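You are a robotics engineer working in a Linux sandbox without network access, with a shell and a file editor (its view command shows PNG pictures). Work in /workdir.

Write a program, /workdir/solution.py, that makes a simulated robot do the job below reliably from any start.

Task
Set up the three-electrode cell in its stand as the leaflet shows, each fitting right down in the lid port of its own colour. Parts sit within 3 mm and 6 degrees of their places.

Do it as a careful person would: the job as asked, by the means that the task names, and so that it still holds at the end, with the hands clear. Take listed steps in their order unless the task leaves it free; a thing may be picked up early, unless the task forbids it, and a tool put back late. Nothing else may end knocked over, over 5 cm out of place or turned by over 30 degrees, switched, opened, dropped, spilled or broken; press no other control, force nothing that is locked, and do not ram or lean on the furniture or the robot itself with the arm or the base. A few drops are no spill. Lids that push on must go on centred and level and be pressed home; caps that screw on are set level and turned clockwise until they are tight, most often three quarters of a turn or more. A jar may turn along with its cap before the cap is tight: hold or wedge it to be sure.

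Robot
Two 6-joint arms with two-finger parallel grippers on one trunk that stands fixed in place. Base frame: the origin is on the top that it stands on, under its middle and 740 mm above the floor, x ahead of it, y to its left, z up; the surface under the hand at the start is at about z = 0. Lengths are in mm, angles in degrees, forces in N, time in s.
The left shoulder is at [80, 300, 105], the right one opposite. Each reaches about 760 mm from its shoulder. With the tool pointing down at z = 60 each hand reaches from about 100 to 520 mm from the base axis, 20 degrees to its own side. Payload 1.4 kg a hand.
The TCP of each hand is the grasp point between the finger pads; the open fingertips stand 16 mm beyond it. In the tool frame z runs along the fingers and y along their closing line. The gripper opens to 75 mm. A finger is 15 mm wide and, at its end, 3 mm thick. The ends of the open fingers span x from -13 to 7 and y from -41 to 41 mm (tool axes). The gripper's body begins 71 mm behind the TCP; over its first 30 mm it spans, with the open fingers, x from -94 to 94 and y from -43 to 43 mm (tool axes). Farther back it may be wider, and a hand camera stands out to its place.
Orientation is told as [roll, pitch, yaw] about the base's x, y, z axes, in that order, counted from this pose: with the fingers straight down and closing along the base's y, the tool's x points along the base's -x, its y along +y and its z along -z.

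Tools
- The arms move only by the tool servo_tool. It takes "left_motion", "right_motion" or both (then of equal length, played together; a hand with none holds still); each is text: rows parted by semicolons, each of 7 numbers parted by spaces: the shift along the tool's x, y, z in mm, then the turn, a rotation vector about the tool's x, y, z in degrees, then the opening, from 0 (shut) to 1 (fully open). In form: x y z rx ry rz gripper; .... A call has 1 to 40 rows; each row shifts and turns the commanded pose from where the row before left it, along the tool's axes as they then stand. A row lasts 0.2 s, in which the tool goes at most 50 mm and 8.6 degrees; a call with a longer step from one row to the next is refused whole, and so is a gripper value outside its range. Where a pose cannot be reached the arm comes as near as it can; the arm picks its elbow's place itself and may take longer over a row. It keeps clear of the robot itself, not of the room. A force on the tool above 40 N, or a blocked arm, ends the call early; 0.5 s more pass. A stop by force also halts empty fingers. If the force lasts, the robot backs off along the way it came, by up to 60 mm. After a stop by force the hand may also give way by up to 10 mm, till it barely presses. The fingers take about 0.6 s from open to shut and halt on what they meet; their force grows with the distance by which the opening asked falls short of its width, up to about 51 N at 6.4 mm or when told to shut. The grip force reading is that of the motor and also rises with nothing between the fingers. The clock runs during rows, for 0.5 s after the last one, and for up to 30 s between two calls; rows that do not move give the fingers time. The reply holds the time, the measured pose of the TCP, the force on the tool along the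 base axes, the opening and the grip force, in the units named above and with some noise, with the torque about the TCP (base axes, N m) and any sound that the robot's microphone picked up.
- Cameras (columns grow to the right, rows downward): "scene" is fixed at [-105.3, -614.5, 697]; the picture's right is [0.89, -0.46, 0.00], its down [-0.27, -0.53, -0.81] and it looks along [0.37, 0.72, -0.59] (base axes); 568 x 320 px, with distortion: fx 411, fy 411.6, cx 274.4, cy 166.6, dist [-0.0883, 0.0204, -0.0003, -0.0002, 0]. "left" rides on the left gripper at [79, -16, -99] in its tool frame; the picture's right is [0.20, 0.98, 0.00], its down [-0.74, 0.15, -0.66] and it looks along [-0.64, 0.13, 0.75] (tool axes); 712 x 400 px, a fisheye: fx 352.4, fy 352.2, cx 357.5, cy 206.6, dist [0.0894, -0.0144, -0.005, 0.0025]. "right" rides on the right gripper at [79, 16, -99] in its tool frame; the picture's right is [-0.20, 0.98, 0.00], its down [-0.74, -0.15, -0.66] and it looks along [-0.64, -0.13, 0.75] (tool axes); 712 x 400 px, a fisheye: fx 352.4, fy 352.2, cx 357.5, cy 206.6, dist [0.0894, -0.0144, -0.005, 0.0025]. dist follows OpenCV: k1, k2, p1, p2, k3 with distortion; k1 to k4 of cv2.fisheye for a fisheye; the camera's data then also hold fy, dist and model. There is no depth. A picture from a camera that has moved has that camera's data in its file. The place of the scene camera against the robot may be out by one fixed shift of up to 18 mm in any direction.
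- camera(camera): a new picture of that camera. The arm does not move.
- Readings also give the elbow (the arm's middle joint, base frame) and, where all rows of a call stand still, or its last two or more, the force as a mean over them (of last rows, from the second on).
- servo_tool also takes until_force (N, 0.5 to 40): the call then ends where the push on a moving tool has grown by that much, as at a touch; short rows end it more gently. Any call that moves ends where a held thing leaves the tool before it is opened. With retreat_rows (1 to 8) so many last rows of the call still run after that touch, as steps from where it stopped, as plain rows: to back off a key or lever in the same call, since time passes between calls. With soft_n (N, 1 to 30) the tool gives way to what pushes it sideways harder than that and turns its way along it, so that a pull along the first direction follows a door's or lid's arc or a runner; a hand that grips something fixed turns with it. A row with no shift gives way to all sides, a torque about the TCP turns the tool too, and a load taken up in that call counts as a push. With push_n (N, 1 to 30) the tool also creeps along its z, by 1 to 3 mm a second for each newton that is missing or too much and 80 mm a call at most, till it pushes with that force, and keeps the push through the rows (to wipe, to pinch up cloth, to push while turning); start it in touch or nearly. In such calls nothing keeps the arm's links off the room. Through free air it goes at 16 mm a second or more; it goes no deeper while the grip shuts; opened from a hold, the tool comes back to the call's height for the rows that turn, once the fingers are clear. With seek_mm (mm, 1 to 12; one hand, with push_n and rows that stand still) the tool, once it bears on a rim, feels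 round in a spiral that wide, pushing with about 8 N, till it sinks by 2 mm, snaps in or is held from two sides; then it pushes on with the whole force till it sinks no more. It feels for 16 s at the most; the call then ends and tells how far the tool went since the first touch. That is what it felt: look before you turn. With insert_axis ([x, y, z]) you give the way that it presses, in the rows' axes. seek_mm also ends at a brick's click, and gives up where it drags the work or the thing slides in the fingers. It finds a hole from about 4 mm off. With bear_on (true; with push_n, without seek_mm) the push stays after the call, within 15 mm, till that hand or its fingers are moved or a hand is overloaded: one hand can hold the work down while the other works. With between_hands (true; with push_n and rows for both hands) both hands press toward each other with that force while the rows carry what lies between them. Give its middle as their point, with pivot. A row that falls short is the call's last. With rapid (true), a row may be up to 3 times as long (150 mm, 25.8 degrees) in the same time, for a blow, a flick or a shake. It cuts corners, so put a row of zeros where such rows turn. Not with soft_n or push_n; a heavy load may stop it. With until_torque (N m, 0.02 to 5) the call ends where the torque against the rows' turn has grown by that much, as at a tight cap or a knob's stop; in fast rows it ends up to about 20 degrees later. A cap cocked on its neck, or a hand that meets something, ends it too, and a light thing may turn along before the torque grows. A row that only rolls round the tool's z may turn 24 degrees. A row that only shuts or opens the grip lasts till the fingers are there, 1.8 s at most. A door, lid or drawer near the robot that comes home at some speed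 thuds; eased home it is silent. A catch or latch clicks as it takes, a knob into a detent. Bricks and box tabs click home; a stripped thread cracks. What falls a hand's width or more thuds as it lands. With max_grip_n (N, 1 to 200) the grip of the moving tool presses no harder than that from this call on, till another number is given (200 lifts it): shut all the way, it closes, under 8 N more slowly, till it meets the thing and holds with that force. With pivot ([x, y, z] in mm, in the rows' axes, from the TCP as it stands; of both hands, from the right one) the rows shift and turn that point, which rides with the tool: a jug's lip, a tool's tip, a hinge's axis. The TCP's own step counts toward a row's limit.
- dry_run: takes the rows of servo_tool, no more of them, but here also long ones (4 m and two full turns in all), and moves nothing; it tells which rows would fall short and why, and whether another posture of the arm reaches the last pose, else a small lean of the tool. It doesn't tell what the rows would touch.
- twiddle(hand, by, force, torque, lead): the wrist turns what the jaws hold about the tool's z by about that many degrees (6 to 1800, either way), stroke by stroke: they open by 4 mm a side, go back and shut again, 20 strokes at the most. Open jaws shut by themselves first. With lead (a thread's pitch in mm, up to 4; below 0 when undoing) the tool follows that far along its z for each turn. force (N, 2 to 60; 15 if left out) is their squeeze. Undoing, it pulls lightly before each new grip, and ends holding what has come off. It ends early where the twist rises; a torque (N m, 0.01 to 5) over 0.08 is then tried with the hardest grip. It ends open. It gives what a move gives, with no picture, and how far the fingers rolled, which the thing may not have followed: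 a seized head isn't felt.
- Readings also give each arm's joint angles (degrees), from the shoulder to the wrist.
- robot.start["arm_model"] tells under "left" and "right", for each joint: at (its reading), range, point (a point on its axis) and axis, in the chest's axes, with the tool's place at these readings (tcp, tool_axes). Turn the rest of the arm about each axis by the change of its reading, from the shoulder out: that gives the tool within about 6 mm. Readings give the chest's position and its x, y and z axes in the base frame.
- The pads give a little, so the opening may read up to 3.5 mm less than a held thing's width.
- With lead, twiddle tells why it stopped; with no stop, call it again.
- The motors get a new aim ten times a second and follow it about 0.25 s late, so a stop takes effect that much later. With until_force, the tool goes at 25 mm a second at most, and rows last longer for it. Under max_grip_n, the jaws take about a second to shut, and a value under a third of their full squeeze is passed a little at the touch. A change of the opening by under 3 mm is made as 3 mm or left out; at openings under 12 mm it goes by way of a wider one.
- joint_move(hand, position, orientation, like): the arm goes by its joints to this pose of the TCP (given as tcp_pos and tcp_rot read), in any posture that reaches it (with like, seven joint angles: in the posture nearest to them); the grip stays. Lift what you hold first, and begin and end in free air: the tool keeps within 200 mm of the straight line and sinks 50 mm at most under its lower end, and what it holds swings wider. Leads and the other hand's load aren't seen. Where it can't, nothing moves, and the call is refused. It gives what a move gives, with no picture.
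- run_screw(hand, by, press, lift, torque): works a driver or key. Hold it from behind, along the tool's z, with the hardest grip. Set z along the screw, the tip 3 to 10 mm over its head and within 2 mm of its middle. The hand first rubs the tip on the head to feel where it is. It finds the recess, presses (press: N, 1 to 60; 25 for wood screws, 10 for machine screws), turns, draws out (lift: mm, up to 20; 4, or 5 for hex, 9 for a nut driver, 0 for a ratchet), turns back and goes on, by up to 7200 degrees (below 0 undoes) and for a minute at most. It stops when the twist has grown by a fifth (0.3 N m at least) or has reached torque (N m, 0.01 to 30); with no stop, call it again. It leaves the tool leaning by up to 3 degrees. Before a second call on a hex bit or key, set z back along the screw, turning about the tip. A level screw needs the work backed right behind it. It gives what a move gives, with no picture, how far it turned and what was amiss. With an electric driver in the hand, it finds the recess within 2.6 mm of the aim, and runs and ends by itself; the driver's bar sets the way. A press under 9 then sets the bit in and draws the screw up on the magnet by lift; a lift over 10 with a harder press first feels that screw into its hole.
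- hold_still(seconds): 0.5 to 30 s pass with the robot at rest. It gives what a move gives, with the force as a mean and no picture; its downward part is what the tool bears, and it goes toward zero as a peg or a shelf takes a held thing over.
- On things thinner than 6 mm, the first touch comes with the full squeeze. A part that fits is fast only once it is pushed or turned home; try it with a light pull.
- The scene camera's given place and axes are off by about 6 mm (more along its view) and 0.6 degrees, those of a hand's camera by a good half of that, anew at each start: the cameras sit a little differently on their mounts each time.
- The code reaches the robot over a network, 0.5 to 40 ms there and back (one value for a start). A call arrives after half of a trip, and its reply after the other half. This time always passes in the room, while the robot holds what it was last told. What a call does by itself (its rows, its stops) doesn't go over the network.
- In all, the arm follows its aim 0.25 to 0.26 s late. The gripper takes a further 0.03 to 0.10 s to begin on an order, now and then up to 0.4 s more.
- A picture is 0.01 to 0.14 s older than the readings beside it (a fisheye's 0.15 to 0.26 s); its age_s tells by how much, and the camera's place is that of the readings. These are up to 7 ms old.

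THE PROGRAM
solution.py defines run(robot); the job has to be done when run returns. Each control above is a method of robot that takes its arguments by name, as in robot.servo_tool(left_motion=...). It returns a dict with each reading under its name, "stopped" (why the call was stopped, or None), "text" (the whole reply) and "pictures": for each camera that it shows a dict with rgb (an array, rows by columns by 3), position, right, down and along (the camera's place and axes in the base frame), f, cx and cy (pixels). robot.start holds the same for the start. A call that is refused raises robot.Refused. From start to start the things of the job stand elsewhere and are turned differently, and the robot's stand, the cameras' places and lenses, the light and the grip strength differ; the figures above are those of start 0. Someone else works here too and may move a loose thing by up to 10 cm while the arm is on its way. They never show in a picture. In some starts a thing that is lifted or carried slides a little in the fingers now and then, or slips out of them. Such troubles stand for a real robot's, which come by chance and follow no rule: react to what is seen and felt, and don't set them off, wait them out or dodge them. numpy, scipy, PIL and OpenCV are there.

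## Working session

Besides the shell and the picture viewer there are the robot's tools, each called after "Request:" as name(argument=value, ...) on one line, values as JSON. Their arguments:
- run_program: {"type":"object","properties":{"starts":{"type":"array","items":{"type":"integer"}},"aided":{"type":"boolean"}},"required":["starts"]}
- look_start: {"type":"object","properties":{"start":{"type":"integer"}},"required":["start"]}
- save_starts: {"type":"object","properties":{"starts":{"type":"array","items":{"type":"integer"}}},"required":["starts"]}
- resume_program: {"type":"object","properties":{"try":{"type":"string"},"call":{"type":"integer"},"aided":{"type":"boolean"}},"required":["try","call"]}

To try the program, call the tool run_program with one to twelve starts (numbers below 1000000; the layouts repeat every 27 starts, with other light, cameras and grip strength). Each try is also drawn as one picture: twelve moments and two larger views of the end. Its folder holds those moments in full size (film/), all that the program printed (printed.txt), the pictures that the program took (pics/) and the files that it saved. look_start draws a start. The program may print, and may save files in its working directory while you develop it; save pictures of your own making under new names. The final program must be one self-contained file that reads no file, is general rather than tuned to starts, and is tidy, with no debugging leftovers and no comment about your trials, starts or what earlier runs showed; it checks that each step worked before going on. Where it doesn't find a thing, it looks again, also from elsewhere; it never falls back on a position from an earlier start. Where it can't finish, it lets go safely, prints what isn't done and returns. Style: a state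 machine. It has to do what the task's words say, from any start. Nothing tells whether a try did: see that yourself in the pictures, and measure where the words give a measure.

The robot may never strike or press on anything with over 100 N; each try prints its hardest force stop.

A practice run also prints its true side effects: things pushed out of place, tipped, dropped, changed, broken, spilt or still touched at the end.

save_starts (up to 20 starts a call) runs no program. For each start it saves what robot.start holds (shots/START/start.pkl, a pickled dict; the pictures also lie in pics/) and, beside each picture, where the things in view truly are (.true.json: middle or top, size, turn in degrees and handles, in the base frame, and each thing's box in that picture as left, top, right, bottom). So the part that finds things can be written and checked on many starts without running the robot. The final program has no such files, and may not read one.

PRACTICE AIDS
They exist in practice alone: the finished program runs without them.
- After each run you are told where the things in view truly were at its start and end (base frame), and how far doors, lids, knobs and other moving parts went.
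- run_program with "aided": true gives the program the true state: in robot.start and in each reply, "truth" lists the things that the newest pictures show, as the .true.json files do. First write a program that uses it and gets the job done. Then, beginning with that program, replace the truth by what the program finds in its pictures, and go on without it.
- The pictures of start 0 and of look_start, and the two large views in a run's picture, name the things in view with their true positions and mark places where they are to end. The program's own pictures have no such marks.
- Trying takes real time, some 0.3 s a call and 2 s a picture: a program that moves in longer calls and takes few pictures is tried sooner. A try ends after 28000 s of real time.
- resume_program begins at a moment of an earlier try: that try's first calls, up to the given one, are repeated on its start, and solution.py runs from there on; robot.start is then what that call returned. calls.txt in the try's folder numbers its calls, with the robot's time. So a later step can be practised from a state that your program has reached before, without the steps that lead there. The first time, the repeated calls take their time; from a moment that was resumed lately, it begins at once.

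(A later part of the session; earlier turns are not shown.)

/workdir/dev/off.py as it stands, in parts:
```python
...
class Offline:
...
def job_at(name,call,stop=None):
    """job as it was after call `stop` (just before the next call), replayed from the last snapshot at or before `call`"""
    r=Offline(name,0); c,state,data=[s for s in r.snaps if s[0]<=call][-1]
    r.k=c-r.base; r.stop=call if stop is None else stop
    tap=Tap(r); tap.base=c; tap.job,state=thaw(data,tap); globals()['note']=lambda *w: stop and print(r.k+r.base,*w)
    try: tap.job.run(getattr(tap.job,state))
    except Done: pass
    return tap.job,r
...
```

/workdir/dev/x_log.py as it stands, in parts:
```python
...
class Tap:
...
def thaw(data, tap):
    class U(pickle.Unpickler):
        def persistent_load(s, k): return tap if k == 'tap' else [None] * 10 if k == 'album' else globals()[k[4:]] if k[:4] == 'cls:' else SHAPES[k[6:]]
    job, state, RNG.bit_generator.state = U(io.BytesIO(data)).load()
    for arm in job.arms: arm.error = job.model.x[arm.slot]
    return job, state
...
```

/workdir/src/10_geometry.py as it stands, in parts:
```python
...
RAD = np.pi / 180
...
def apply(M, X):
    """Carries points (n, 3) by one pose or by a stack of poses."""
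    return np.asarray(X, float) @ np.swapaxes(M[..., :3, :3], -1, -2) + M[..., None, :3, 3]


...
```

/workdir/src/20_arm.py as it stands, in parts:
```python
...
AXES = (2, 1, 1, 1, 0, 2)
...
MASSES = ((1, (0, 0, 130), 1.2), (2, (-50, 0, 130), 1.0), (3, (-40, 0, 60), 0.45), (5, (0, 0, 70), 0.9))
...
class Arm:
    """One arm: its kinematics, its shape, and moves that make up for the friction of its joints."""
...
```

Request:
run_program(starts=[1006,2000,2001,2002,2003,2004])

```text
start 1006: the program ran to its end; ended at 690 s after 273 calls; force stops 0; side effects: none; picture: runs/021_start1006/film.png
truly, at the start (base frame, mm): cell stand middle [248.0, -237.0, 18.0], turned 152.0 degrees; glass cell middle [204.0, -101.0, 35.0], turned -117.0 degrees; cell lid middle [490.0, -58.0, 10.0], turned 36.0 degrees; port stopper middle [263.0, -487.0, 77.0], turned -122.0 degrees; gas tube middle [220.0, -555.0, 66.0], turned -122.0 degrees; counter electrode middle [306.0, -420.0, 73.0], turned -122.0 degrees; reference electrode middle [241.0, -521.0, 80.0], turned -122.0 degrees; working electrode middle [284.0, -454.0, 87.0], turned -122.0 degrees; electrode holder middle [263.0, -487.0, 39.0], turned -122.0 degrees; box of nitrile gloves middle [660.0, 200.0, 33.0], turned -86.0 degrees; leaflet middle [558.0, -369.0, 133.0], turned -84.0 degrees
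truly, at the end (base frame, mm): cell stand middle [248.0, -237.0, 18.0], turned 152.0 degrees; glass cell middle [249.0, -237.0, 50.0], turned -145.0 degrees; cell lid middle [249.0, -237.0, 85.0], turned 153.0 degrees; port stopper middle [257.0, -222.0, 94.0], turned 30.0 degrees; gas tube middle [241.0, -253.0, 83.0], turned -85.0 degrees; counter electrode middle [265.0, -245.0, 90.0], turned -66.0 degrees; reference electrode middle [234.0, -229.0, 97.0], turned -51.0 degrees; working electrode middle [249.0, -237.0, 104.0], turned -86.0 degrees; electrode holder middle [263.0, -487.0, 39.0], turned -122.0 degrees; leaflet middle [558.0, -369.0, 133.0], turned -84.0 degrees
Setback: something is in the way of the jaws.
   TEXT 56 ['left hand out of reach, approached as far as the arm can: row 19 (row 19: the arm would meet the other arm; short by 7.0 mm and 2.0 degrees)']
   TEXT 57 ['left hand out of reach, approached as far as the arm can: row 2 (row 2: the arm would meet the other arm; short by 6.0 mm and 4.0 degrees)']
The cell is set up.
todo [] calls 273 pics 93 real 1120 cpu 140 MB 666 {'ser': 804, 'cam': 164}

start 2000: the program ran to its end; ended at 601 s after 252 calls; force stops 0; side effects: none; picture: runs/021_start2000/film.png
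truly, at the start (base frame, mm): cell stand middle [230.0, 159.0, 18.0], turned 130.0 degrees; glass cell middle [234.0, 329.0, 35.0], turned -68.0 degrees; cell lid middle [366.0, 405.0, 10.0], turned -14.0 degrees; port stopper middle [143.0, -88.0, 77.0], turned -71.0 degrees; gas tube middle [169.0, -164.0, 66.0], turned -71.0 degrees; counter electrode middle [117.0, -13.0, 73.0], turned -71.0 degrees; reference electrode middle [156.0, -126.0, 80.0], turned -71.0 degrees; working electrode middle [130.0, -51.0, 87.0], turned -71.0 degrees; cap middle [610.0, -310.0, 129.0], turned -80.0 degrees; lab bottle middle [610.0, -310.0, 68.0], turned -80.0 degrees; leaflet middle [560.0, 115.0, 133.0], turned -96.0 degrees; conical flask middle [610.0, -430.0, 73.0], turned -90.0 degrees; electrode holder middle [143.0, -88.0, 39.0], turned -71.0 degrees; box of nitrile gloves middle [610.0, 650.0, 33.0], turned -86.0 degrees
truly, at the end (base frame, mm): cell stand middle [230.0, 159.0, 18.0], turned 130.0 degrees; glass cell middle [230.0, 158.0, 50.0], turned -152.0 degrees; cell lid middle [231.0, 158.0, 85.0], turned 130.0 degrees; port stopper middle [244.0, 169.0, 94.0], turned -42.0 degrees; gas tube middle [217.0, 147.0, 83.0], turned -53.0 degrees; counter electrode middle [242.0, 145.0, 90.0], turned -11.0 degrees; reference electrode middle [219.0, 172.0, 97.0], turned -28.0 degrees; working electrode middle [230.0, 158.0, 104.0], turned -35.0 degrees; electrode holder middle [143.0, -88.0, 39.0], turned -71.0 degrees; cap middle [610.0, -310.0, 129.0], turned -80.0 degrees; conical flask middle [610.0, -430.0, 73.0], turned -90.0 degrees; lab bottle middle [610.0, -310.0, 68.0], turned -80.0 degrees; leaflet middle [560.0, 115.0, 133.0], turned -96.0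 degrees
The cell is set up.
todo [] calls 252 pics 83 real 993 cpu 92 MB 657 {'ser': 726, 'cam': 161}

start 2001: the program ran to its end; ended at 589 s after 221 calls; force stops 0; side effects: none; picture: runs/021_start2001/film.png
truly, at the start (base frame, mm): cell stand middle [285.0, 345.0, 18.0], turned 163.0 degrees; glass cell middle [410.0, 265.0, 35.0], turned -128.0 degrees; cell lid middle [456.0, 440.0, 10.0], turned -57.0 degrees; reference electrode middle [127.0, 142.0, 80.0], turned -142.0 degrees; working electrode middle [190.0, 191.0, 87.0], turned -142.0 degrees; cap middle [283.0, -368.0, 129.0], turned -125.0 degrees; lab bottle middle [283.0, -368.0, 68.0], turned -125.0 degrees; leaflet middle [563.0, 140.0, 133.0], turned -131.0 degrees; electrode holder middle [159.0, 166.0, 39.0], turned -142.0 degrees; conical flask middle [198.0, -453.0, 73.0], turned -135.0 degrees
truly, at the end (base frame, mm): cell stand middle [285.0, 345.0, 18.0], turned 163.0 degrees; glass cell middle [284.0, 345.0, 50.0], turned -104.0 degrees; cell lid middle [285.0, 345.0, 85.0], turned 163.0 degrees; port stopper middle [290.0, 362.0, 94.0], turned 4.0 degrees; gas tube middle [280.0, 329.0, 83.0], turned -1.0 degrees; reference electrode middle [268.0, 351.0, 97.0], turned -59.0 degrees; working electrode middle [285.0, 345.0, 104.0], turned -133.0 degrees; cap middle [283.0, -368.0, 129.0], turned -125.0 degrees; lab bottle middle [283.0, -368.0, 68.0], turned -125.0 degrees; conical flask middle [198.0, -453.0, 73.0], turned -135.0 degrees; electrode holder middle [159.0, 166.0, 39.0], turned -142.0 degrees; leaflet middle [563.0, 140.0, 133.0], turned -131.0 degrees
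The cell is set up.
todo [] calls 221 pics 78 real 937 cpu 117 MB 651 {'ser': 654, 'cam': 155}

start 2002: the program ran to its end; ended at 501 s after 209 calls; force stops 0; side effects: none; picture: runs/021_start2002/film.png
truly, at the start (base frame, mm): cell stand middle [331.0, -220.0, 18.0], turned -84.0 degrees; glass cell middle [291.0, -36.0, 35.0], turned -31.0 degrees; cell lid middle [175.0, -35.0, 10.0], turned 12.0 degrees; port stopper middle [247.0, -461.0, 77.0], turned -72.0 degrees; counter electrode middle [222.0, -385.0, 73.0], turned -72.0 degrees; reference electrode middle [259.0, -499.0, 80.0], turned -72.0 degrees; working electrode middle [235.0, -423.0, 87.0], turned -72.0 degrees; electrode holder middle [247.0, -461.0, 39.0], turned -72.0 degrees; box of nitrile gloves middle [660.0, 300.0, 33.0], turned -86.0 degrees
truly, at the end (base frame, mm): cell stand middle [331.0, -220.0, 18.0], turned -84.0 degrees; glass cell middle [332.0, -221.0, 50.0], turned -76.0 degrees; cell lid middle [332.0, -221.0, 85.0], turned -86.0 degrees; port stopper middle [315.0, -222.0, 94.0], turned 29.0 degrees; gas tube middle [350.0, -220.0, 83.0], turned 28.0 degrees; counter electrode middle [330.0, -204.0, 90.0], turned -42.0 degrees; reference electrode middle [334.0, -239.0, 97.0], turned -19.0 degrees; working electrode middle [332.0, -221.0, 104.0], turned -32.0 degrees; electrode holder middle [247.0, -461.0, 39.0], turned -72.0 degrees
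The cell is set up.
todo [] calls 209 pics 78 real 848 cpu 99 MB 647 {'ser': 599, 'cam': 136}

start 2003: the program ran to its end; ended at 612 s after 255 calls; force stops 0; side effects: none; picture: runs/021_start2003/film.png
truly, at the start (base frame, mm): cell stand middle [263.0, -325.0, 18.0], turned 22.0 degrees; glass cell middle [367.0, -134.0, 35.0], turned 5.0 degrees; counter electrode middle [272.0, -497.0, 73.0], turned -111.0 degrees; reference electrode middle [230.0, -609.0, 80.0], turned -111.0 degrees; working electrode middle [258.0, -534.0, 87.0], turned -111.0 degrees; leaflet middle [573.0, -243.0, 133.0], turned -79.0 degrees; box of nitrile gloves middle [660.0, 200.0, 33.0], turned -86.0 degrees; electrode holder middle [244.0, -572.0, 39.0], turned -111.0 degrees
truly, at the end (base frame, mm): cell stand middle [263.0, -325.0, 18.0], turned 22.0 degrees; glass cell middle [264.0, -325.0, 50.0], turned -36.0 degrees; cell lid middle [264.0, -326.0, 85.0], turned 24.0 degrees; port stopper middle [271.0, -341.0, 94.0], turned -2.0 degrees; gas tube middle [257.0, -310.0, 83.0], turned -101.0 degrees; counter electrode middle [248.0, -333.0, 90.0], turned -80.0 degrees; reference electrode middle [280.0, -319.0, 97.0], turned -57.0 degrees; working electrode middle [264.0, -325.0, 104.0], turned -41.0 degrees; electrode holder middle [244.0, -572.0, 39.0], turned -111.0 degrees; leaflet middle [573.0, -243.0, 133.0], turned -79.0 degrees
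Setback: the red did not go in.
The cell is set up.
todo [] calls 255 pics 90 real 1062 cpu 115 MB 670 {'ser': 775, 'cam': 162}

start 2004: the program ran to its end; ended at 603 s after 269 calls; force stops 0; side effects: none; picture: runs/021_start2004/film.png
truly, at the start (base frame, mm): cell stand middle [303.0, -306.0, 18.0], turned 170.0 degrees; glass cell middle [159.0, -112.0, 35.0], turned -131.0 degrees; cell lid middle [333.0, -32.0, 10.0], turned 141.0 degrees; port stopper middle [242.0, -563.0, 77.0], turned -128.0 degrees; gas tube middle [193.0, -626.0, 66.0], turned -128.0 degrees; counter electrode middle [292.0, -500.0, 73.0], turned -128.0 degrees; reference electrode middle [217.0, -594.0, 80.0], turned -128.0 degrees; working electrode middle [267.0, -531.0, 87.0], turned -128.0 degrees; leaflet middle [533.0, -415.0, 133.0], turned -99.0 degrees; box of nitrile gloves middle [660.0, 200.0, 33.0], turned -86.0 degrees; electrode holder middle [242.0, -563.0, 39.0], turned -128.0 degrees
truly, at the end (base frame, mm): cell stand middle [303.0, -306.0, 18.0], turned 170.0 degrees; glass cell middle [304.0, -307.0, 50.0], turned 170.0 degrees; cell lid middle [304.0, -308.0, 85.0], turned 169.0 degrees; port stopper middle [308.0, -291.0, 94.0], turned 10.0 degrees; gas tube middle [301.0, -325.0, 83.0], turned -104.0 degrees; counter electrode middle [321.0, -311.0, 90.0], turned -18.0 degrees; reference electrode middle [287.0, -304.0, 97.0], turned -66.0 degrees; working electrode middle [304.0, -308.0, 104.0], turned -90.0 degrees; electrode holder middle [242.0, -563.0, 39.0], turned -128.0 degrees; leaflet middle [533.0, -415.0, 133.0], turned -99.0 degrees
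Setback: the yellow did not go in.
Setback: the yellow did not go in.
The cell is set up.
todo [] calls 269 pics 101 real 1007 cpu 110 MB 669 {'ser': 711, 'cam': 176}
```

```bash
cd /workdir/runs; sed -n '/choose cell/,/choose lid/p' 021_start1006/notes.txt | head -90 | cut -c1-170
```

```text
36 -- choose cell
38    look l sta+ cel+
40    look r sta+ lid+ cel+
42    look l gre+ bla+ rac+ cel+
43    look r sta+ lid+ cel+
43 label 4.778139153454815
43 right tilt 28 rise 64
43 -- approach lid
46    look r lid+
48    look r lid+
48 -- grasp lid
49 grip miss [-0.1 -3.1 -0.5]
51 grip miss [ 2.2 -1.3  1.9]
53 grip miss [ 5.  -1.6  6.9]
53 Setback: something is in the way of the jaws.
53 -- recover lid
55 -- choose lid
```

```bash
cd /workdir/runs && grep -B22 -A3 "did not go in" 021_start2003/notes.txt | cut -c1-150; echo; grep -B22 -A3 "did not go in" 021_start2004/notes.txt | cut -c1-150
```

```text
136 width 11.2 36.5
136 -- lift red
137 -- carry red
139    look r gre+ blu+ rac+ red+
141    look l sta+ lid+ bla+ yel+
141 -- align red
143    look l sta+ lid+ bla+ yel+ red+
143 offset [ 1.18  0.72 68.78] [0.17 0.72 0.45] lean 0.8
145    look l sta+ lid+ bla+ yel+ red+
145 offset [ 0.83 -1.13 67.71] [0.13 0.39 0.27] lean 0.8
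147    stroke [-0.26  1.14 66.45] lean 0.2
149    stroke [-0.17  0.39 66.36] lean 0.3
150    look l sta+ lid+ bla+ yel+ red+
150 offset [-1.63  2.95 69.07] [0.36 0.9  0.56] lean 0.6
152    stroke [-0.62  0.67 66.49] lean 0.6
154    stroke [-0.19 -0.3  66.81] lean 0.7
155    look l sta+ lid+ bla+ yel+ red+
155 offset [-0.3  -0.57 66.71] [0.29 0.76 0.54] lean 0.8
155 -- enter red
157 entered [ 4.65 -4.51 62.87] [-1.9  0.8  2.7]
158    look l sta+ lid+ bla+ yel+ red+
158 seen [ 3.97 -4.   65.14] lean 2.7
158 Setback: the red did not go in.
158 -- recover red
159 -- carry red
161    look r gre+ blu+ rac+ red+

112 -- grasp yellow
113 grip miss [0.2 0.4 0.8]
114 width 11.1 33.3
114 -- lift yellow
115 -- carry yellow
117    look r lid+ gre+ red+ rac+ bla+ yel+
119    look l lid+ gre+ red+ rac+ bla+ yel+
119 -- align yellow
121    look l lid+ gre+ red+ rac+ bla+ yel+
122    look r lid+ gre+ red+ rac+ bla+ yel+
122 offset [-0.18 -0.27 69.73] [0.17 0.12 0.14] lean 0.3
124    stroke [-1.25  0.23 67.65] lean 0.5
126    stroke [-0.13  0.68 66.49] lean 0.2
127    look l lid+ gre+ red+ rac+ bla+ yel+
127 offset [-3.71  0.44 67.2 ] [0.21 0.82 0.21] lean 2.7
129    stroke [-0.08  0.67 66.94] lean 0.3
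130    look l lid+ gre+ red+ rac+ bla+ yel+
130 offset [ 0.33  0.78 66.86] [0.2  0.95 0.21] lean 0.2
130 -- enter yellow
132 entered [-1.44  0.88 62.  ] [-2.5  0.9  2.8]
133    look l lid+ gre+ red+ rac+ bla+ yel+
133 seen [-2.36  0.63 62.09] lean 2.9
133 Setback: the yellow did not go in.
133 -- recover yellow
134 -- carry yellow
136    look r lid+ gre+ red+ rac+ bla+ yel+
138    look l sta+ lid+ gre+ red+ rac+ cel+ bla+
138 -- align yellow
140    look l sta+ lid+ gre+ red+ rac+ cel+ bla+ yel+
141    look r lid+ gre+ red+ rac+ bla+ yel+
141 offset [ 0.8  -0.15 68.92] [0.2  0.12 0.13] lean 0.3
143    stroke [ 0.18 -1.1  67.18] lean 0.2
145    stroke [-0.43 -0.51 66.37] lean 0.2
146    look l sta+ lid+ gre+ red+ rac+ cel+ bla+ yel+
146 offset [-0.35 -0.52 66.64] [0.19 0.44 0.18] lean 0.2
146 -- enter yellow
148 entered [-1.17  0.54 62.01] [-0.4  0.9  3.3]
149    look l sta+ lid+ gre+ red+ rac+ cel+ bla+ yel+
149 seen [-0.03 -0.04 62.41] lean 0.6
149 Setback: the yellow did not go in.
149 -- recover yellow
150 -- carry yellow
152    look r lid+ gre+ red+ rac+ yel+
```

```bash
cd /workdir/runs && sed -n '/55 -- choose lid/,/choose black/p' 021_start1006/notes.txt | head -90 | cut -c1-170; cd ../dev; cat > tr.py <<'E'
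# commanded vs reached joints for calls
from off import *
import sys
run=sys.argv[1]; a,b=int(sys.argv[2]),int(sys.argv[3])
old=Arm.follow
def follow(self,path,speed,free=True):
    q0=self.q.copy(); sag=self.sag.copy(); drag=self.drag.copy(); old(self,path,speed,free)
    k=self.robot.base+len(self.robot.log)
    if k>=a: builtins.print(k,self.side[0],'q',(self.q/RAD).round(0),'move',((path[-1]-q0)/RAD).round(2),'miss',((path[-1]-self.q)/RAD).round(2),'sag',(sag/RAD).round(2),'drag',(drag/RAD).round(2),'F',self.force)
Arm.follow=follow
job_at(run,a-1,b)
E
python3 tr.py 021_start1006 48 53 | cut -c1-260
```

```text
55 -- choose lid
56    TEXT 56 ['left hand out of reach, approached as far as the arm can: row 19 (row 19: the arm would meet the other arm; short by 7.0 mm and 2.0 degrees)']
57    TEXT 57 ['left hand out of reach, approached as far as the arm can: row 2 (row 2: the arm would meet the other arm; short by 6.0 mm and 4.0 degrees)']
59    look l 
61    look r sta+ lid+ cel+
63    look l sta+ gre+ red+ rac+ cel+
65    look r sta+ gre+ blu+ red+ bla+ rac+ cel+
65 label 11.95634399088074
65 right tilt 28 rise 64
65 -- approach lid
68    look r lid+
70    look r lid+
70 -- grasp lid
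71 grip miss [-0.2  1.3 -4.2]
73 grip miss [ 3.2 -0.8  6.1]
75 grip miss [ 2.8 -1.3  4.7]
77 grip miss [2.1 0.1 1.8]
78 width 58.1 31.3
78 -- lift lid
79 -- carry lid
81    look r lid+ cel+
83    look l sta+ lid+ gre+ red- bla+ rac+ cel+
83 -- align lid
85    look l sta+ lid+ gre+ bla+ rac+ cel+
86    look r sta+ lid+ cel+
86 offset [ 0.31  1.24 12.44] [0.1  0.15 0.1 ] lean 1.3
88    stroke [-0.06  0.54  9.8 ] lean 0.7
89    look l sta+ lid+ gre+ bla+ rac+ cel+
89 offset [0.63 0.45 9.3 ] [0.17 0.29 0.19] lean 0.8
89 -- enter lid
91 entered [ 1.   -0.16  1.7 ] [2.  0.8 1. ]
92    look l sta+ lid+ gre+ bla+ rac+ cel+
92 seen [ 0.64 -0.73  2.11] lean 1.2
92 -- lower lid
93 down [-0.4  -0.64  2.79] [-0.2  0.6  0.5]
94    look l sta+ lid+ gre+ bla+ rac+ cel+
94 seen [-0.54 -0.78  3.07] lean 0.7 lid 0.1 [-0.1 -0.6]
95 down [0.2  0.72 1.17] [ 0.1  1.2 -3.5]
96 down [0.49 0.24 1.95] [-1.  -1.   0.4]
97    look l sta+ lid+ gre+ bla+ rac+ cel+
97 seen [ 0.6  -0.36  1.91] lean 0.8 lid 0.0 [0.6 0.1]
97 -- release lid
99 -- check lid
100    look r lid+
101    look l sta+ lid+ gre+ red- bla+ rac+ cel+
101 sits lid [ 0.3   0.2  -0.36] lean 0.2 lid -0.2 [0.5 0.6]
101 -- choose lid
101 right tilt 20 rise 43
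101 -- approach black
103    look r gre+ blu+ bla+ rac+
103 -- grasp black
104 grip miss [-0.3 -0.7  2. ]
105 width 11.0 36.7
105 -- lift black
106 -- carry black
108    look r lid+ gre+ red+ rac+ bla+
110    look l sta+ lid+ red+ rac+ cel+ bla+
110 -- align black
112    look l sta+ lid+ red+ rac+ cel+ bla+
113    look r lid+ gre+ red+ rac+ bla+
113 offset [ 0.4  -1.41 21.39] [0.12 0.13 0.12] lean 0.7
115    stroke [-1.22  0.34 22.13] lean 0.4
117    stroke [ 0.91  0.33 23.08] lean 0.2
119    stroke [-0.82  0.5  21.38] lean 0.2
120    look l lid+ red+ rac+ cel+ bla+
120 offset [-1.1   0.64 21.52] [0.16 0.44 0.19] lean 0.3
122    stroke [ 0.96 -0.14 22.16] lean 0.3
124    stroke [ 1.14 -0.25 21.12] lean 0.3
126    stroke [-0.3   0.47 21.25] lean 0.3
127    look l lid+ red+ rac+ cel+ bla+
127 offset [ 0.02  0.47 20.8 ] [0.17 0.57 0.22] lean 0.4
127 -- enter black
129 entered [ 0.15 -0.57 10.29] [-0.7  0.7 -1.7]
130    look l lid+ red+ rac+ cel+ bla+
130 seen [ 0.64  1.27 10.3 ] lean 2.1
130 -- lower black
131 down [-0.55  0.57 -0.38] [ 1.6 -0.1  1.4]
132    look l lid+ red+ rac+ cel+
132 seen [ 0.05  0.41 -0.42] lean 0.5 lid -0.6 [ 0.4 -0.1]
132 -- release black
134 -- check black
135    look r lid+ gre+ red+ rac+ bla+
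136    look l lid+ red+ rac+ cel+ bla+
136 sits black [-0.27  0.18 -0.5 ] lean 0.2 lid -0.3 [ 0.2 -0.4]
136 -- choose black
-- approach lid
-- grasp lid
49 r q [34. 49. 59. 63. 25. 68.] move [-0.2  -1.08  8.39 -9.89  0.   -0.15] miss [-0.09 -0.73  1.19 -0.36  0.04 -0.1 ] sag [ 0.06 -0.33 -1.06  0.21  0.36  0.18] drag [0.25 0.71 0.68 0.56 0.33 0.35] F [ 2.8  2.2 -0.7]
grip miss [-0.1 -3.1 -0.5]
50 r q [33. 47. 56. 67. 25. 68.] move [-1.11 -1.69 -2.47  3.59  0.    0.  ] miss [-0.13 -0.64  0.75  0.06 -0.05 -0.06] sag [ 0.01 -0.68 -0.47  0.03  0.36  0.13] drag [0.27 0.76 0.75 0.58 0.33 0.37] F [ 4.3  3.2 -0.1]
51 r q [34. 48. 60. 63. 25. 68.] move [ 0.87  0.36  4.34 -3.81 -0.05 -0.06] miss [ 0.03  0.26  0.08  0.18 -0.08 -0.07] sag [-0.03 -0.9  -0.18  0.05  0.36  0.13] drag [0.29 0.79 0.63 0.59 0.33 0.37] F [ 1.6  0.8 -0.3]
grip miss [ 2.2 -1.3  1.9]
52 r q [33. 47. 56. 67. 25. 68.] move [-0.94 -0.71 -3.55  4.09  0.    0.  ] miss [ 0.05  0.04  0.23 -0.24  0.07  0.08] sag [-0.02 -0.81 -0.16  0.11  0.36  0.13] drag [0.29 0.84 0.64 0.57 0.33 0.37] F [5.3 4.7 1.7]
53 r q [34. 47. 60. 63. 25. 68.] move [ 1.05  1.04  3.82 -4.11  0.07  0.08] miss [ 0.09  0.94  0.15 -0.09  0.05 -0.22] sag [-0.01 -0.8  -0.09  0.04  0.36  0.13] drag [0.29 0.84 0.61 0.54 0.33 0.37] F [-0.7 -0.1  1. ]
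grip miss [ 5.  -1.6  6.9]
Setback: something is in the way of the jaws.
-- recover lid
```

```bash
cd /workdir/dev && cat > tr2.py <<'E'
# collect follow() outcomes
from off import *
import sys
D=[]
old=Arm.follow
def loads(arm,q):
    frames, load = arm.frames(q), np.zeros(q.shape)
    for link, centre, mass in MASSES:
        at = apply(frames[link], [centre])[..., 0, :]
        for j in range(1, link + 1):
            lever, axis = at - frames[j][..., :3, 3], frames[j][..., :3, AXES[j]]
            load[..., j] += 0.00981 * mass * (lever[..., 0] * axis[..., 1] - lever[..., 1] * axis[..., 0])
    return load
learn=Arm.learn
def follow(self,path,speed,free=True):
    q0=self.q.copy(); sag=self.sag.copy(); drag=self.drag.copy(); rec={}
    P=np.vstack([q0,path]); edge, lead = q0.copy(), np.zeros_like(P)
    for k in range(1, len(P)):
        moved = np.abs(P[k] - edge) > 0.06 * RAD
        lead[k] = np.where(moved, np.sign(P[k] - edge), lead[k - 1]); edge = np.where(moved, P[k], edge)
    old(self,path,speed,free)
    D.append(dict(run=RUN,k=self.robot.base+len(self.robot.log),side=self.side,q0=q0,q=self.q.copy(),goal=path[-1],way=lead[-1],sag=sag,drag=drag,speed=speed,free=free,load=loads(self,self.q),width=self.width,F=self.force,state=STATE[0]))
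Arm.follow=follow
STATE=['']
for a in sys.argv[2:]:
  for f in sorted(glob.glob('/workdir/runs/%s*'%a)):
    RUN=os.path.basename(f); r=Offline(RUN,0); tap=Tap(r); c,state,data=r.snaps[0]; tap.job,state=thaw(data,tap)
    def note(*w):
        if w[0]=='--': STATE[0]=w[1]
    try: tap.job.run(getattr(tap.job,state))
    except Done: print('done early',r.k)
pickle.dump(D,open('/tmp/fr%s.pkl'%sys.argv[1],'wb'))
E
(python3 tr2.py 1 021_start1006 021_start2000 021_start2001 > /tmp/a.txt 2>&1 &  python3 tr2.py 2 021_start2002 021_start2003 021_start2004 > /tmp/b.txt 2>&1; wait); cat /tmp/a.txt /tmp/b.txt; cat plot.py
```

```text
-- survey None
-- choose None
right tilt 20 rise 62
-- approach cell
-- grasp cell
grip miss [1.1 1.1 1.2]
width 56.0 21.3
-- lift cell
-- carry cell
-- align cell
offset [ 2.09  2.35 23.7 ] [0.12 0.1  0.12] lean 0.6
   stroke [-0.07 -0.18 23.16] lean 0.2
offset [-0.24  0.1  23.23] [0.21 0.17 0.17] lean 0.1
-- enter cell
entered [-0.1   0.64 13.24] [-0.1  1.5  0.2]
seen [-0.45  0.3   7.56] lean 0.7
-- lower cell
down [-0.98 -0.61  0.55] [-1.4  0.9 -0.7]
seen [-1.05 -0.92  0.69] lean 0.3 lid -115.9 [-130.6 -272.9]
-- release cell
-- check cell
sits cell [-0.42 -0.31  0.26] lean 0.5 lid -115.9 [-130.6 -272.8]
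-- choose cell
mismatch 43 camera servo_tool
done early 43
-- survey None
-- choose None
left tilt 20 rise 62
-- approach cell
-- grasp cell
grip miss [ 0.  -0.5 -1. ]
width 56.2 25.8
-- lift cell
-- carry cell
-- align cell
offset [-0.63 -0.24 27.25] [0.12 0.11 0.12] lean 0.4
   stroke [-0.42  0.44 22.68] lean 0.2
offset [-0.34  0.25 22.99] [0.34 0.25 0.28] lean 0.3
-- enter cell
entered [ 0.43  0.07 12.24] [-1.5  1.1 -1.5]
seen [ 0.55  0.17 12.23] lean 0.6
-- lower cell
down [0.72 0.05 2.55] [-1.6 -0.2  0.8]
seen [-0.36  0.07  0.87] lean 1.8 lid -144.7 [ 101.  -263.4]
-- release cell
-- check cell
sits cell [-0.03  0.22  0.38] lean 0.5 lid -144.8 [ 100.7 -263.4]
-- choose cell
label 10.531070211641952
left tilt 20 rise 44
-- approach lid
-- grasp lid
grip miss [1.1 1.2 0.3]
width 58.2 31.1
-- lift lid
-- carry lid
-- align lid
offset [ 0.22 -0.59 17.22] [0.12 0.13 0.12] lean 0.3
   stroke [ 0.15  1.28 13.23] lean 0.1
   stroke [ 0.83 -1.05 12.84] lean 0.4
   stroke [-1.05  0.85 12.51] lean 0.3
offset [-1.02  1.35 11.81] [0.17 0.3  0.22] lean 0.2
   stroke [ 0.09  1.2  13.9 ] lean 0.1
   stroke [-0.15  0.81 13.53] lean 0.2
   stroke [ 0.55  1.37 13.37] lean 0.1
offset [ 0.17  1.11 13.34] [0.18 0.36 0.26] lean 0.1
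   stroke [ 0.71 -0.39 11.98] lean 0.1
   stroke [-0.95 -0.94 13.64] lean 0.2
   stroke [ 0.08 -0.89 12.52] lean 0.3
offset [-0.15 -1.18 12.63] [0.19 0.4  0.28] lean 0.3
-- enter lid
entered [-0.22 -0.57  1.71] [-0.4  0.6 -0.6]
seen [ 0.29 -0.82  1.44] lean 0.7
-- lower lid
down [-0.13 -0.88  0.33] [-1.3 -1.6 -1.6]
seen [-0.05 -0.84 -0.15] lean 0.1 lid 0.1 [-0.5 -0.1]
-- release lid
-- check lid
sits lid [-0.01 -0.2  -1.29] lean 0.0 lid 0.0 [-0.7  0.6]
-- choose lid
left tilt 20 rise 63
-- approach black
-- grasp black
grip miss [ 0.4 -0.7 -1.5]
width 11.0 35.2
-- lift black
-- carry black
-- align black
offset [-0.37  1.36 23.5 ] [0.13 0.13 0.12] lean 0.5
   stroke [ 0.79  1.1  21.85] lean 0.2
   stroke [ 1.08  0.16 21.29] lean 0.2
   stroke [-0.31 -0.65 21.35] lean 0.2
offset [-0.25 -0.7  21.37] [0.22 0.34 0.14] lean 0.1
-- enter black
entered [-0.28  0.18 10.73] [ 0.2  0.3 -0.9]
seen [-0.38 -0.07 10.49] lean 0.3
-- lower black
down [ 0.2  -1.37  1.12] [ 0.4 -1.   0.4]
seen [ 0.   -0.67  1.15] lean 0.1 lid 0.3 [-0.4  0.2]
-- release black
-- check black
sits black [ 0.16  0.43 -0.44] lean 0.6 lid 0.3 [-0.3  0.2]
-- choose black
left tilt 28 rise 88
-- approach yellow
-- grasp yellow
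grip miss [-0.5  0.8 -4.2]
grip miss [1.9 0.5 3.2]
grip miss [3.4 1.6 5.7]
grip miss [ 1.2 -0.1  4.5]
grip miss [1.9 0.2 3.8]
width 11.2 36.8
-- lift yellow
-- carry yellow
-- align yellow
offset [-1.87 -2.4  68.36] [0.16 0.12 0.12] lean 1.7
   stroke [ 0.09  1.12 68.48] lean 0.4
   stroke [ 0.47 -0.31 67.41] lean 0.2
offset [ 0.56  0.1  68.46] [0.23 0.42 0.15] lean 0.3
-- enter yellow
entered [ 0.49  0.25 56.43] [-2.1  0.5 -0.4]
seen [ 0.61  0.37 54.64] lean 0.3
-- lower yellow
down [ 0.39  0.03 13.71] [-1.3 -1.2  0.6]
down [-0.04  0.59 -0.19] [ 1.2 -1.3  1.7]
seen [-0.03 -0.05  0.9 ] lean 0.0 lid 0.7 [-0.2  0.1]
-- release yellow
-- check yellow
sits yellow [-0.35  0.19  0.63] lean 0.4 lid 0.7 [-0.3  0.3]
-- choose yellow
left tilt 28 rise 88
-- approach red
-- grasp red
grip miss [1.6 0.  2. ]
grip miss [0.3 0.2 1.6]
width 11.2 35.5
-- lift red
-- carry red
-- align red
offset [ 0.85 -0.8  70.04] [0.16 0.71 0.51] lean 0.3
offset [ 1.02 -4.15 67.62] [0.15 0.24 0.15] lean 0.5
   stroke [-0.5  -0.6  66.35] lean 0.4
mismatch 173 servo_tool camera
done early 173
-- survey None
-- choose None
left tilt 20 rise 62
-- approach cell
-- grasp cell
grip miss [ 1.4 -0.8  2.4]
grip miss [-0.8  0.8  0.3]
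width 56.2 23.5
-- lift cell
-- carry cell
-- align cell
offset [ 2.01 -0.55 24.01] [0.12 0.14 0.13] lean 1.0
   stroke [-0.66  0.08 22.18] lean 0.4
offset [-0.27 -0.09 22.11] [0.17 0.3  0.21] lean 0.4
-- enter cell
entered [ 0.42 -0.12 12.58] [ 0.2 -0.4 -2.6]
seen [ 0.41 -0.22 12.81] lean 0.2
-- lower cell
down [ 0.03 -0.05  0.21] [ 0.4  0.  -0.9]
seen [-2.59 -0.71 -0.97] lean 0.4 lid 140.8 [-136.3 -141.6]
-- release cell
-- check cell
sits cell [-0.27  0.16 -0.14] lean 0.3 lid 140.8 [-136.3 -141.5]
-- choose cell
label 12.358353070953868
left tilt 20 rise 44
-- approach lid
-- grasp lid
grip miss [2.2 1.7 2.4]
grip miss [-0.4  0.7  4. ]
grip miss [0.3 0.4 3.2]
grip miss [ 0.7 -0.2  0.8]
width 58.1 33.6
-- lift lid
-- carry lid
-- align lid
offset [ 0.04 -0.08 11.23] [0.17 0.12 0.13] lean 1.0
   stroke [-0.17 -0.56 11.79] lean 0.4
offset [-0.52 -0.93 12.18] [0.25 0.29 0.18] lean 0.4
-- enter lid
entered [-0.18 -0.14  1.59] [ 0.7 -0.3 -2.5]
seen [0.39 0.12 1.14] lean 1.5
-- lower lid
down [ 0.11 -0.66  1.66] [-0.7  0.2 -0.6]
seen [-0.02 -0.59  1.93] lean 0.5 lid 0.1 [ 0.2 -0.3]
-- release lid
-- check lid
sits lid [-0.09 -0.24 -0.34] lean 0.4 lid -0.1 [ 0.1 -0.1]
-- choose lid
left tilt 20 rise 43
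-- approach black
-- grasp black
grip miss [-1.6  0.4 -1.7]
grip miss [-0.4  0.7 -1.5]
width 11.1 36.1
-- lift black
-- carry black
-- align black
offset [-1.58 -0.   24.16] [0.18 0.21 0.23] lean 0.5
   stroke [-0.11 -0.11 21.27] lean 0.1
offset [-0.16 -0.18 21.29] [0.22 0.35 0.27] lean 0.2
-- enter black
entered [ 0.09  0.28 10.3 ] [-0.1  0.  -1.2]
seen [-0.54 -0.32 10.4 ] lean 0.1
-- lower black
down [-0.74 -0.18  0.8 ] [0.9 1.3 1.2]
seen [-0.81 -0.35  0.89] lean 0.1 lid 0.3 [0.9 0.6]
-- release black
-- check black
sits black [-0.28  0.04 -0.51] lean 0.4 lid 0.2 [0.6 0.2]
-- choose black
left tilt 20 rise 88
-- approach yellow
-- grasp yellow
grip miss [0.8 1.3 0.6]
grip miss [ 0.9 -1.1  1.1]
grip miss [-0.5 -0.3  0.3]
width 11.1 40.1
-- lift yellow
-- carry yellow
-- align yellow
offset [ 0.94  1.14 70.23] [0.16 0.14 0.18] lean 1.0
   stroke [-0.26  1.51 65.92] lean 0.8
   stroke [-0.46  0.28 66.83] lean 0.8
offset [-0.17  0.61 66.46] [0.32 0.36 0.2 ] lean 0.7
-- enter yellow
entered [-0.1   0.82 54.88] [-0.2 -0.5 -0.4]
seen [-0.26  1.01 55.68] lean 0.6
-- lower yellow
down [-0.96  0.29 13.15] [-0.5 -0.4  0.1]
down [-1.31  0.15  0.36] [-1.5 -2.2 -1.2]
seen [-0.73  0.53  1.09] lean 0.8 lid 1.0 [ 0.6 -0.1]
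-- release yellow
-- check yellow
sits yellow [-0.46 -0.5   0.4 ] lean 0.3 lid 0.7 [ 0.8 -0.3]
-- choose yellow
left tilt 28 rise 88
-- approach red
-- grasp red
grip miss [-0.7  0.9  0.2]
width 11.1 37.3
-- lift red
-- carry red
-- align red
offset [ 0.21 -1.98 67.77] [0.14 0.2  0.17] lean 0.4
   stroke [ 2.11 -0.7  65.47] lean 0.6
   stroke [ 0.25  0.35 66.19] lean 0.2
offset [-0.51  0.57 66.03] [0.15 0.43 0.18] lean 0.2
-- enter red
entered [ 0.51 -0.23 54.24] [ 0.6 -0.3 -0.1]
seen [ 0.26  0.22 54.5 ] lean 0.1
-- lower red
down [ 0.15  0.14 11.83] [ 1.5 -1.1  1.1]
down [-0.29  0.8   0.44] [ 1.7 -0.1  0.5]
seen [ 0.02  2.28 -0.19] lean 0.1 lid 0.9 [ 0.1 -0.3]
-- release red
-- check red
sits red [-0.76 -0.52  0.75] lean 1.1 lid 0.9 [ 0.2 -0.8]
-- choose red
left tilt 28 rise 88
-- approach blue
-- grasp blue
grip miss [0.4 0.1 0.8]
width 11.1 37.3
-- lift blue
-- carry blue
-- align blue
offset [-0.46  0.36 70.13] [0.33 0.59 0.44] lean 0.4
mismatch 171 camera servo_tool
done early 171
-- survey None
-- choose None
right tilt 20 rise 62
-- approach cell
-- grasp cell
grip miss [ 0.6 -0.3  1. ]
width 56.2 24.5
-- lift cell
-- carry cell
-- align cell
offset [-0.17 -1.37 26.91] [0.11 0.1  0.1 ] lean 0.1
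   stroke [ 1.07 -0.08 21.12] lean 0.1
   stroke [ 0.64 -0.17 23.99] lean 0.1
offset [ 0.76  0.13 24.28] [0.3  0.14 0.15] lean 0.2
-- enter cell
entered [-0.43  0.19 11.79] [-2.3  0.  -2.1]
seen [-0.63  0.21 10.98] lean 0.4
-- lower cell
down [-0.47  0.38  0.59] [1.3 0.9 0.2]
seen [-0.71  0.53  0.64] lean 0.1 lid 95.3 [-200.9 -136. ]
-- release cell
-- check cell
sits cell [0.4  0.11 0.56] lean 0.1 lid 95.3 [-200.9 -135.9]
-- choose cell
label 9.473795092951702
right tilt 20 rise 44
-- approach lid
-- grasp lid
grip miss [ 1.   0.2 -1. ]
width 58.0 30.6
-- lift lid
-- carry lid
-- align lid
offset [-0.07 -0.55 15.48] [0.13 0.24 0.21] lean 0.3
   stroke [-0.48  0.27 14.61] lean 0.3
offset [-0.49  0.27 14.6 ] [0.37 0.48 0.38] lean 0.3
-- enter lid
entered [0.5  0.05 1.55] [-0.6  0.1 -1.1]
seen [0.48 0.79 1.45] lean 0.3
-- lower lid
down [0.65 0.81 0.13] [ 0.4  0.2 -0.3]
seen [ 0.45  0.35 -0.09] lean 0.2 lid -0.0 [1.4 0.7]
-- release lid
-- check lid
sits lid [ 0.38 -0.08 -0.62] lean 0.2 lid -0.2 [1.2 0.2]
-- choose lid
right tilt 20 rise 63
-- approach black
-- grasp black
grip miss [ 1.8 -0.3 -0.8]
width 11.0 33.8
-- lift black
-- carry black
-- align black
offset [ 0.52  1.7  23.87] [0.09 0.21 0.17] lean 0.4
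   stroke [ 0.34  0.41 21.4 ] lean 0.2
offset [-0.12  0.44 21.14] [0.19 0.38 0.21] lean 0.3
-- enter black
entered [-0.9   0.66  9.81] [ 0.6 -0.7 -1.1]
seen [-0.37 -0.49 10.06] lean 0.4
-- lower black
down [-1.83 -0.76  0.5 ] [1.7 1.3 2.4]
seen [ 0.16 -1.12  0.53] lean 0.1 lid -2.5 [-0.2  0.9]
-- release black
-- check black
sits black [-0.03  0.23 -0.65] lean 0.3 lid -2.3 [-0.3  0.8]
-- choose black
right tilt 20 rise 88
-- approach yellow
-- grasp yellow
grip miss [ 1.  -1.   0.2]
grip miss [-0.6  0.   1.3]
width 11.2 37.9
-- lift yellow
-- carry yellow
-- align yellow
offset [-0.88  2.21 69.53] [0.13 0.13 0.15] lean 0.3
   stroke [-0.25  1.63 64.95] lean 0.2
   stroke [ 0.31 -0.48 65.47] lean 0.2
offset [ 0.12 -0.31 65.52] [0.44 0.14 0.25] lean 0.2
-- enter yellow
entered [ 0.29  0.92 56.44] [1.8 0.9 1.2]
seen [-0.06 -0.03 55.36] lean 0.3
-- lower yellow
down [-0.7  -0.49 12.36] [2.2 0.1 1. ]
down [-0.4  -0.1   0.24] [0.4 0.4 0.2]
seen [-3.81 12.39 -1.11] lean 8.7 lid -2.2 [0.2 0.8]
-- release yellow
-- check yellow
sits yellow [0.3  0.43 0.42] lean 0.2 lid -2.2 [-0.3  0.8]
-- choose yellow
right tilt 28 rise 88
-- approach red
-- grasp red
grip miss [ 1.2 -0.3  2.6]
grip miss [0.  0.3 0.6]
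width 11.2 37.2
-- lift red
-- carry red
-- align red
offset [-0.62  1.44 66.68] [0.14 0.14 0.14] lean 0.2
   stroke [ 0.3   0.16 65.75] lean 0.0
offset [ 0.22 -0.17 65.79] [0.48 0.15 0.17] lean 0.1
-- enter red
entered [ 0.63 -0.77 54.39] [ 1.5  1.1 -0.1]
seen [-0.5  -1.47 54.45] lean 0.4
-- lower red
down [-0.41 -1.94 12.92] [0.7 1.9 1. ]
down [-0.76 -1.91  0.62] [2.  1.4 2.4]
seen [-0.96 -0.4   1.51] lean 0.3 lid -2.6 [0.6 0.5]
-- release red
-- check red
sits red [0.32 0.24 0.69] lean 0.7 lid -2.6 [0.7 0.5]
-- choose red
right tilt 20 rise 88
-- approach blue
-- grasp blue
grip miss [ 0.1 -0.9 -0.9]
width 11.2 39.0
-- lift blue
-- carry blue
-- align blue
offset [-0.86  2.43 67.91] [0.11 0.18 0.17] lean 0.4
   stroke [ 0.99  1.31 66.09] lean 0.0
   stroke [ 0.53 -0.58 66.2 ] lean 0.1
offset [-0.23 -0.22 65.89] [0.29 0.29 0.21] lean 0.1
-- enter blue
entered [ 0.01  0.01 54.59] [ 0.   1.  -0.9]
seen [-0.41  0.01 54.55] lean 0.2
-- lower blue
down [ 0.07 -0.17 12.06] [2.5 0.2 1.4]
down [-0.2  -0.04  0.26] [2.5 1.  0.4]
seen [-0.07 -0.06  1.02] lean 0.2 lid -1.8 [0.8 1.1]
-- release blue
-- check blue
sits blue [0.41 0.81 0.83] lean 0.7 lid -1.9 [0.8 1.1]
-- choose blue
right tilt 36 rise 88
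-- approach green
-- grasp green
grip miss [ 0.6 -1.   0.2]
grip miss [-0.5  0.8  1. ]
width 10.8 35.2
-- lift green
-- carry green
-- align green
offset [ 1.47 -1.57 68.68] [0.31 0.31 0.2 ] lean 0.6
   stroke [ 0.68 -0.89 65.26] lean 0.1
   stroke [-0.01 -0.12 64.67] lean 0.1
offset [-0.01 -0.11 65.01] [0.29 0.28 0.2 ] lean 0.1
-- enter green
entered [-0.53 -0.25 56.43] [0.2 0.4 0.9]
seen [-0.77 -0.76 56.26] lean 0.2
-- lower green
down [-1.22 -0.84 12.87] [ 0.4  2.2 -1.7]
down [-1.15 -0.25  0.52] [-1.8 -0.1 -1.2]
seen [-0.13  0.25  0.62] lean 0.3 lid -2.0 [0.5 0.8]
-- release green
-- check green
sits green [0.28 0.08 0.68] lean 0.4 lid -1.9 [0.4 0.6]
-- choose green
-- inspect green
sits lid [-0.04 -0.11 -0.2 ] lean 0.3 lid -1.9 [0.4 0.6]
sits black [ 1.33  0.99 -0.82] lean 3.3 lid -1.9 [0.4 0.6]
sits yellow [1.02 0.13 0.5 ] lean 0.7 lid -1.9 [0.4 0.6]
sits red [0.55 1.03 0.78] lean 1.2 lid -1.9 [0.4 0.6]
sits blue [0.7  0.82 0.8 ] lean 0.9 lid -1.9 [0.4 0.6]
sits green [0.41 0.47 0.63] lean 0.5 lid -1.9 [0.4 0.6]
amiss []
-- finish green
The cell is set up.
-- survey None
-- choose None
right tilt 20 rise 62
-- approach cell
-- grasp cell
grip miss [2.4 0.7 0.9]
grip miss [ 1.3  0.8 -1.4]
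width 56.1 22.3
-- lift cell
-- carry cell
-- align cell
offset [ 0.79 -1.67 25.9 ] [0.15 0.15 0.17] lean 0.2
   stroke [-0.38  0.48 23.96] lean 0.8
offset [-1.19  0.38 23.28] [0.18 0.31 0.15] lean 0.7
-- enter cell
entered [-1.13 -0.6  12.61] [-0.5 -0.9 -1.9]
seen [-0.5  -0.73 12.43] lean 0.3
-- lower cell
down [-0.44 -0.37  0.5 ] [ 1.  -0.7  0.7]
seen [-0.55 -0.41  0.71] lean 0.3 lid 165.4 [ -85.2 -264.7]
-- release cell
-- check cell
sits cell [-0.55 -0.33  0.39] lean 0.5 lid 165.4 [ -85.2 -264.8]
-- choose cell
label -8.737232449752721
right tilt 20 rise 44
-- approach lid
-- grasp lid
grip miss [ 1.7 -2.1  1.5]
grip miss [1.  0.8 0.9]
width 58.3 30.6
-- lift lid
-- carry lid
-- align lid
offset [-2.5   0.93 15.05] [0.16 0.18 0.16] lean 0.2
   stroke [-0.72 -0.1  11.96] lean 0.9
offset [-1.02 -0.58 12.16] [0.21 0.31 0.22] lean 0.9
   stroke [-1.29 -1.31 12.92] lean 0.4
   stroke [ 0.66  0.42 12.82] lean 0.4
offset [ 0.96  0.42 12.86] [0.23 0.36 0.25] lean 0.4
-- enter lid
entered [-0.07  0.12  2.04] [ 0.1  0.1 -1.4]
seen [-0.21  0.65  2.06] lean 0.5
-- lower lid
down [0.08 0.16 0.15] [-0.1 -0.4 -0.7]
seen [-0.07  0.53  0.2 ] lean 0.4 lid 0.1 [ 1.1 -0.7]
-- release lid
-- check lid
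sits lid [-0.22  0.24  0.16] lean 0.4 lid -0.2 [ 0.7 -0.2]
-- choose lid
right tilt 20 rise 63
-- approach black
-- grasp black
grip miss [ 1.5 -0.8  1.1]
width 11.0 34.3
-- lift black
-- carry black
-- align black
offset [-0.87 -0.78 23.46] [0.34 0.3  0.27] lean 0.4
   stroke [-0.35 -0.68 21.37] lean 0.3
offset [ 0.01 -0.34 21.09] [0.16 0.39 0.24] lean 0.4
-- enter black
entered [ 0.64 -0.65 11.12] [ 1.  -0.4  1.1]
seen [ 0.84 -1.5  10.57] lean 0.4
-- lower black
down [ 0.02 -1.79  0.45] [2.1 0.6 0. ]
seen [ 0.1  -2.15  0.59] lean 0.4 lid 0.1 [0.7 1.4]
-- release black
-- check black
sits black [ 0.    0.26 -0.44] lean 0.7 lid 0.1 [0.9 0.6]
-- choose black
right tilt 28 rise 88
-- approach yellow
-- grasp yellow
grip miss [-1.3 -0.1 -1.7]
width 26.2 0.1
Setback: the jaws did not shut on the yellow.
-- recover yellow
-- choose yellow
right tilt 28 rise 88
-- approach yellow
mismatch 110 servo_tool camera
done early 110
-- survey None
-- choose None
right tilt 20 rise 62
-- approach cell
-- grasp cell
grip miss [ 2.   0.2 -0.7]
width 56.0 22.3
-- lift cell
-- carry cell
-- align cell
offset [-1.22 -1.2  27.11] [0.13 0.1  0.13] lean 0.3
   stroke [ 0.12  0.31 23.01] lean 0.4
offset [ 0.02  0.57 23.1 ] [0.22 0.2  0.22] lean 0.3
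-- enter cell
entered [-0.46  0.18 12.72] [-0.4  0.4 -0.9]
seen [-0.32  0.54  8.13] lean 2.0
-- lower cell
down [-0.8  -0.38  0.72] [-1.8 -0.4 -1.4]
seen [-1.04 -0.19  0.68] lean 0.4 lid -28.4 [  19.8 -275.2]
-- release cell
-- check cell
sits cell [-0.86 -0.15  0.39] lean 0.4 lid -28.4 [  19.8 -275.2]
-- choose cell
label 4.316031706064918
right tilt 20 rise 44
-- approach lid
-- choose lid
label 10.807948279467732
right tilt 20 rise 44
-- approach lid
-- grasp lid
grip miss [1.5 1.  3.9]
grip miss [1.8 1.4 1.1]
width 58.1 32.4
-- lift lid
-- carry lid
-- align lid
offset [ 0.94  0.14 13.45] [0.24 0.12 0.2 ] lean 0.7
   stroke [ 0.58 -0.34 12.46] lean 0.6
offset [ 0.34 -0.1  12.54] [0.58 0.47 0.4 ] lean 0.7
-- enter lid
entered [ 0.16 -0.06  3.95] [ 2.4 -0.3  0.2]
seen [-0.23 -0.24  3.98] lean 0.5
-- lower lid
down [ 0.2  -0.72  2.97] [ 1.5 -1.1  1.2]
seen [ 0.37 -0.74  2.96] lean 0.9 lid 0.2 [-0.2 -0.5]
down [ 1.43 -0.48  3.96] [-1.2  0.2 -2.1]
down [ 0.9  -0.55 -0.1 ] [3.  0.2 0.7]
seen [ 0.54 -0.59 -0.12] lean 0.2 lid 0.1 [ 0.3 -0.3]
-- release lid
-- check lid
sits lid [ 0.32  0.08 -0.39] lean 0.3 lid -0.1 [ 0.3 -0. ]
-- choose lid
right tilt 20 rise 63
-- approach black
-- grasp black
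grip miss [-0.8  1.4  0.8]
grip miss [1.  0.1 0.4]
width 11.1 36.3
-- lift black
-- carry black
-- align black
offset [-0.59 -0.8  21.57] [0.21 0.09 0.18] lean 0.4
   stroke [-1.07  0.41 23.79] lean 0.3
   stroke [-0.58 -0.33 21.88] lean 0.2
offset [-0.51 -0.47 21.83] [0.34 0.2  0.23] lean 0.1
-- enter black
entered [ 0.37 -0.66 10.14] [-0.9  0.4 -0.1]
seen [ 0.35 -0.37 10.95] lean 0.7
-- lower black
down [-0.27 -0.28  0.41] [-0.2 -0.1  1. ]
seen [-0.36  0.02  0.61] lean 0.3 lid 0.6 [ 0.  -0.2]
-- release black
-- check black
sits black [-0.13 -0.37 -0.77] lean 0.7 lid 0.2 [-0.1 -0.1]
-- choose black
right tilt 28 rise 88
-- approach yellow
-- grasp yellow
grip miss [0.2 0.3 0.8]
width 11.1 33.3
-- lift yellow
-- carry yellow
-- align yellow
offset [-0.17 -0.28 69.71] [0.17 0.12 0.14] lean 0.3
   stroke [-1.24  0.23 67.63] lean 0.5
   stroke [-0.12  0.68 66.47] lean 0.2
offset [-0.17  0.62 66.35] [0.19 0.47 0.21] lean 0.2
-- enter yellow
entered [ 3.49  0.86 66.24] [-1.5  0.6 -0.9]
seen [ 0.22  0.49 66.87] lean 0.1
Setback: the yellow did not go in.
-- recover yellow
-- carry yellow
Traceback (most recent call last):
  File "/workdir/dev/tr2.py", line 30, in <module>
    try: tap.job.run(getattr(tap.job,state))
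         ~~~~~~~~~~~^^^^^^^^^^^^^^^^^^^^^^^^
  File "/workdir/src/80_job.py", line 34, in run
    state = state()
  File "/workdir/src/80_job.py", line 344, in carry
    seen = self.eyes.look(arm)
  File "/workdir/src/60_eyes.py", line 49, in look
    view = View(self.robot.camera(camera=arm.side)["pictures"][arm.side], arm)
                ~~~~~~~~~~~~~~~~~~~~~~~~~~~~~~~~~~~~~~~~~~~~~~^^^^^^^^^^
KeyError: 'right'
import numpy as np,cv2
def plot(series,w=620,h=330,title='',dots=True):
    im=np.full((h,w,3),255,np.uint8); X=np.concatenate([s[0] for s in series]); Y=np.concatenate([s[1] for s in series])
    x0,x1,y0,y1=np.nanmin(X),np.nanmax(X),np.nanmin(Y),np.nanmax(Y)
    f=lambda x,y:(int(40+(x-x0)/(x1-x0+1e-9)*(w-50)),int(h-20-(y-y0)/(y1-y0+1e-9)*(h-40)))
    for v in np.linspace(y0,y1,5): cv2.line(im,f(x0,v),f(x1,v),(220,220,220)); cv2.putText(im,'%.2f'%v,(0,f(x0,v)[1]),0,0.35,(0,0,0))
    for v in np.linspace(x0,x1,5): cv2.putText(im,'%.2f'%v,(f(v,y0)[0]-25,h-5),0,0.35,(0,0,0))
    C=[(0,0,220),(220,0,0),(0,150,0),(0,150,220),(180,0,180),(0,0,0),(150,150,0)]
    for k,s in enumerate(series):
        P=[f(x,y) for x,y in zip(s[0],s[1])]
        if len(s)<3: cv2.polylines(im,[np.array(P)],False,C[k%7],1,cv2.LINE_AA)
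        for p in P: cv2.circle(im,p,2,C[k%7],-1)
    cv2.putText(im,title,(200,14),0,0.45,(0,0,0)); return im
```

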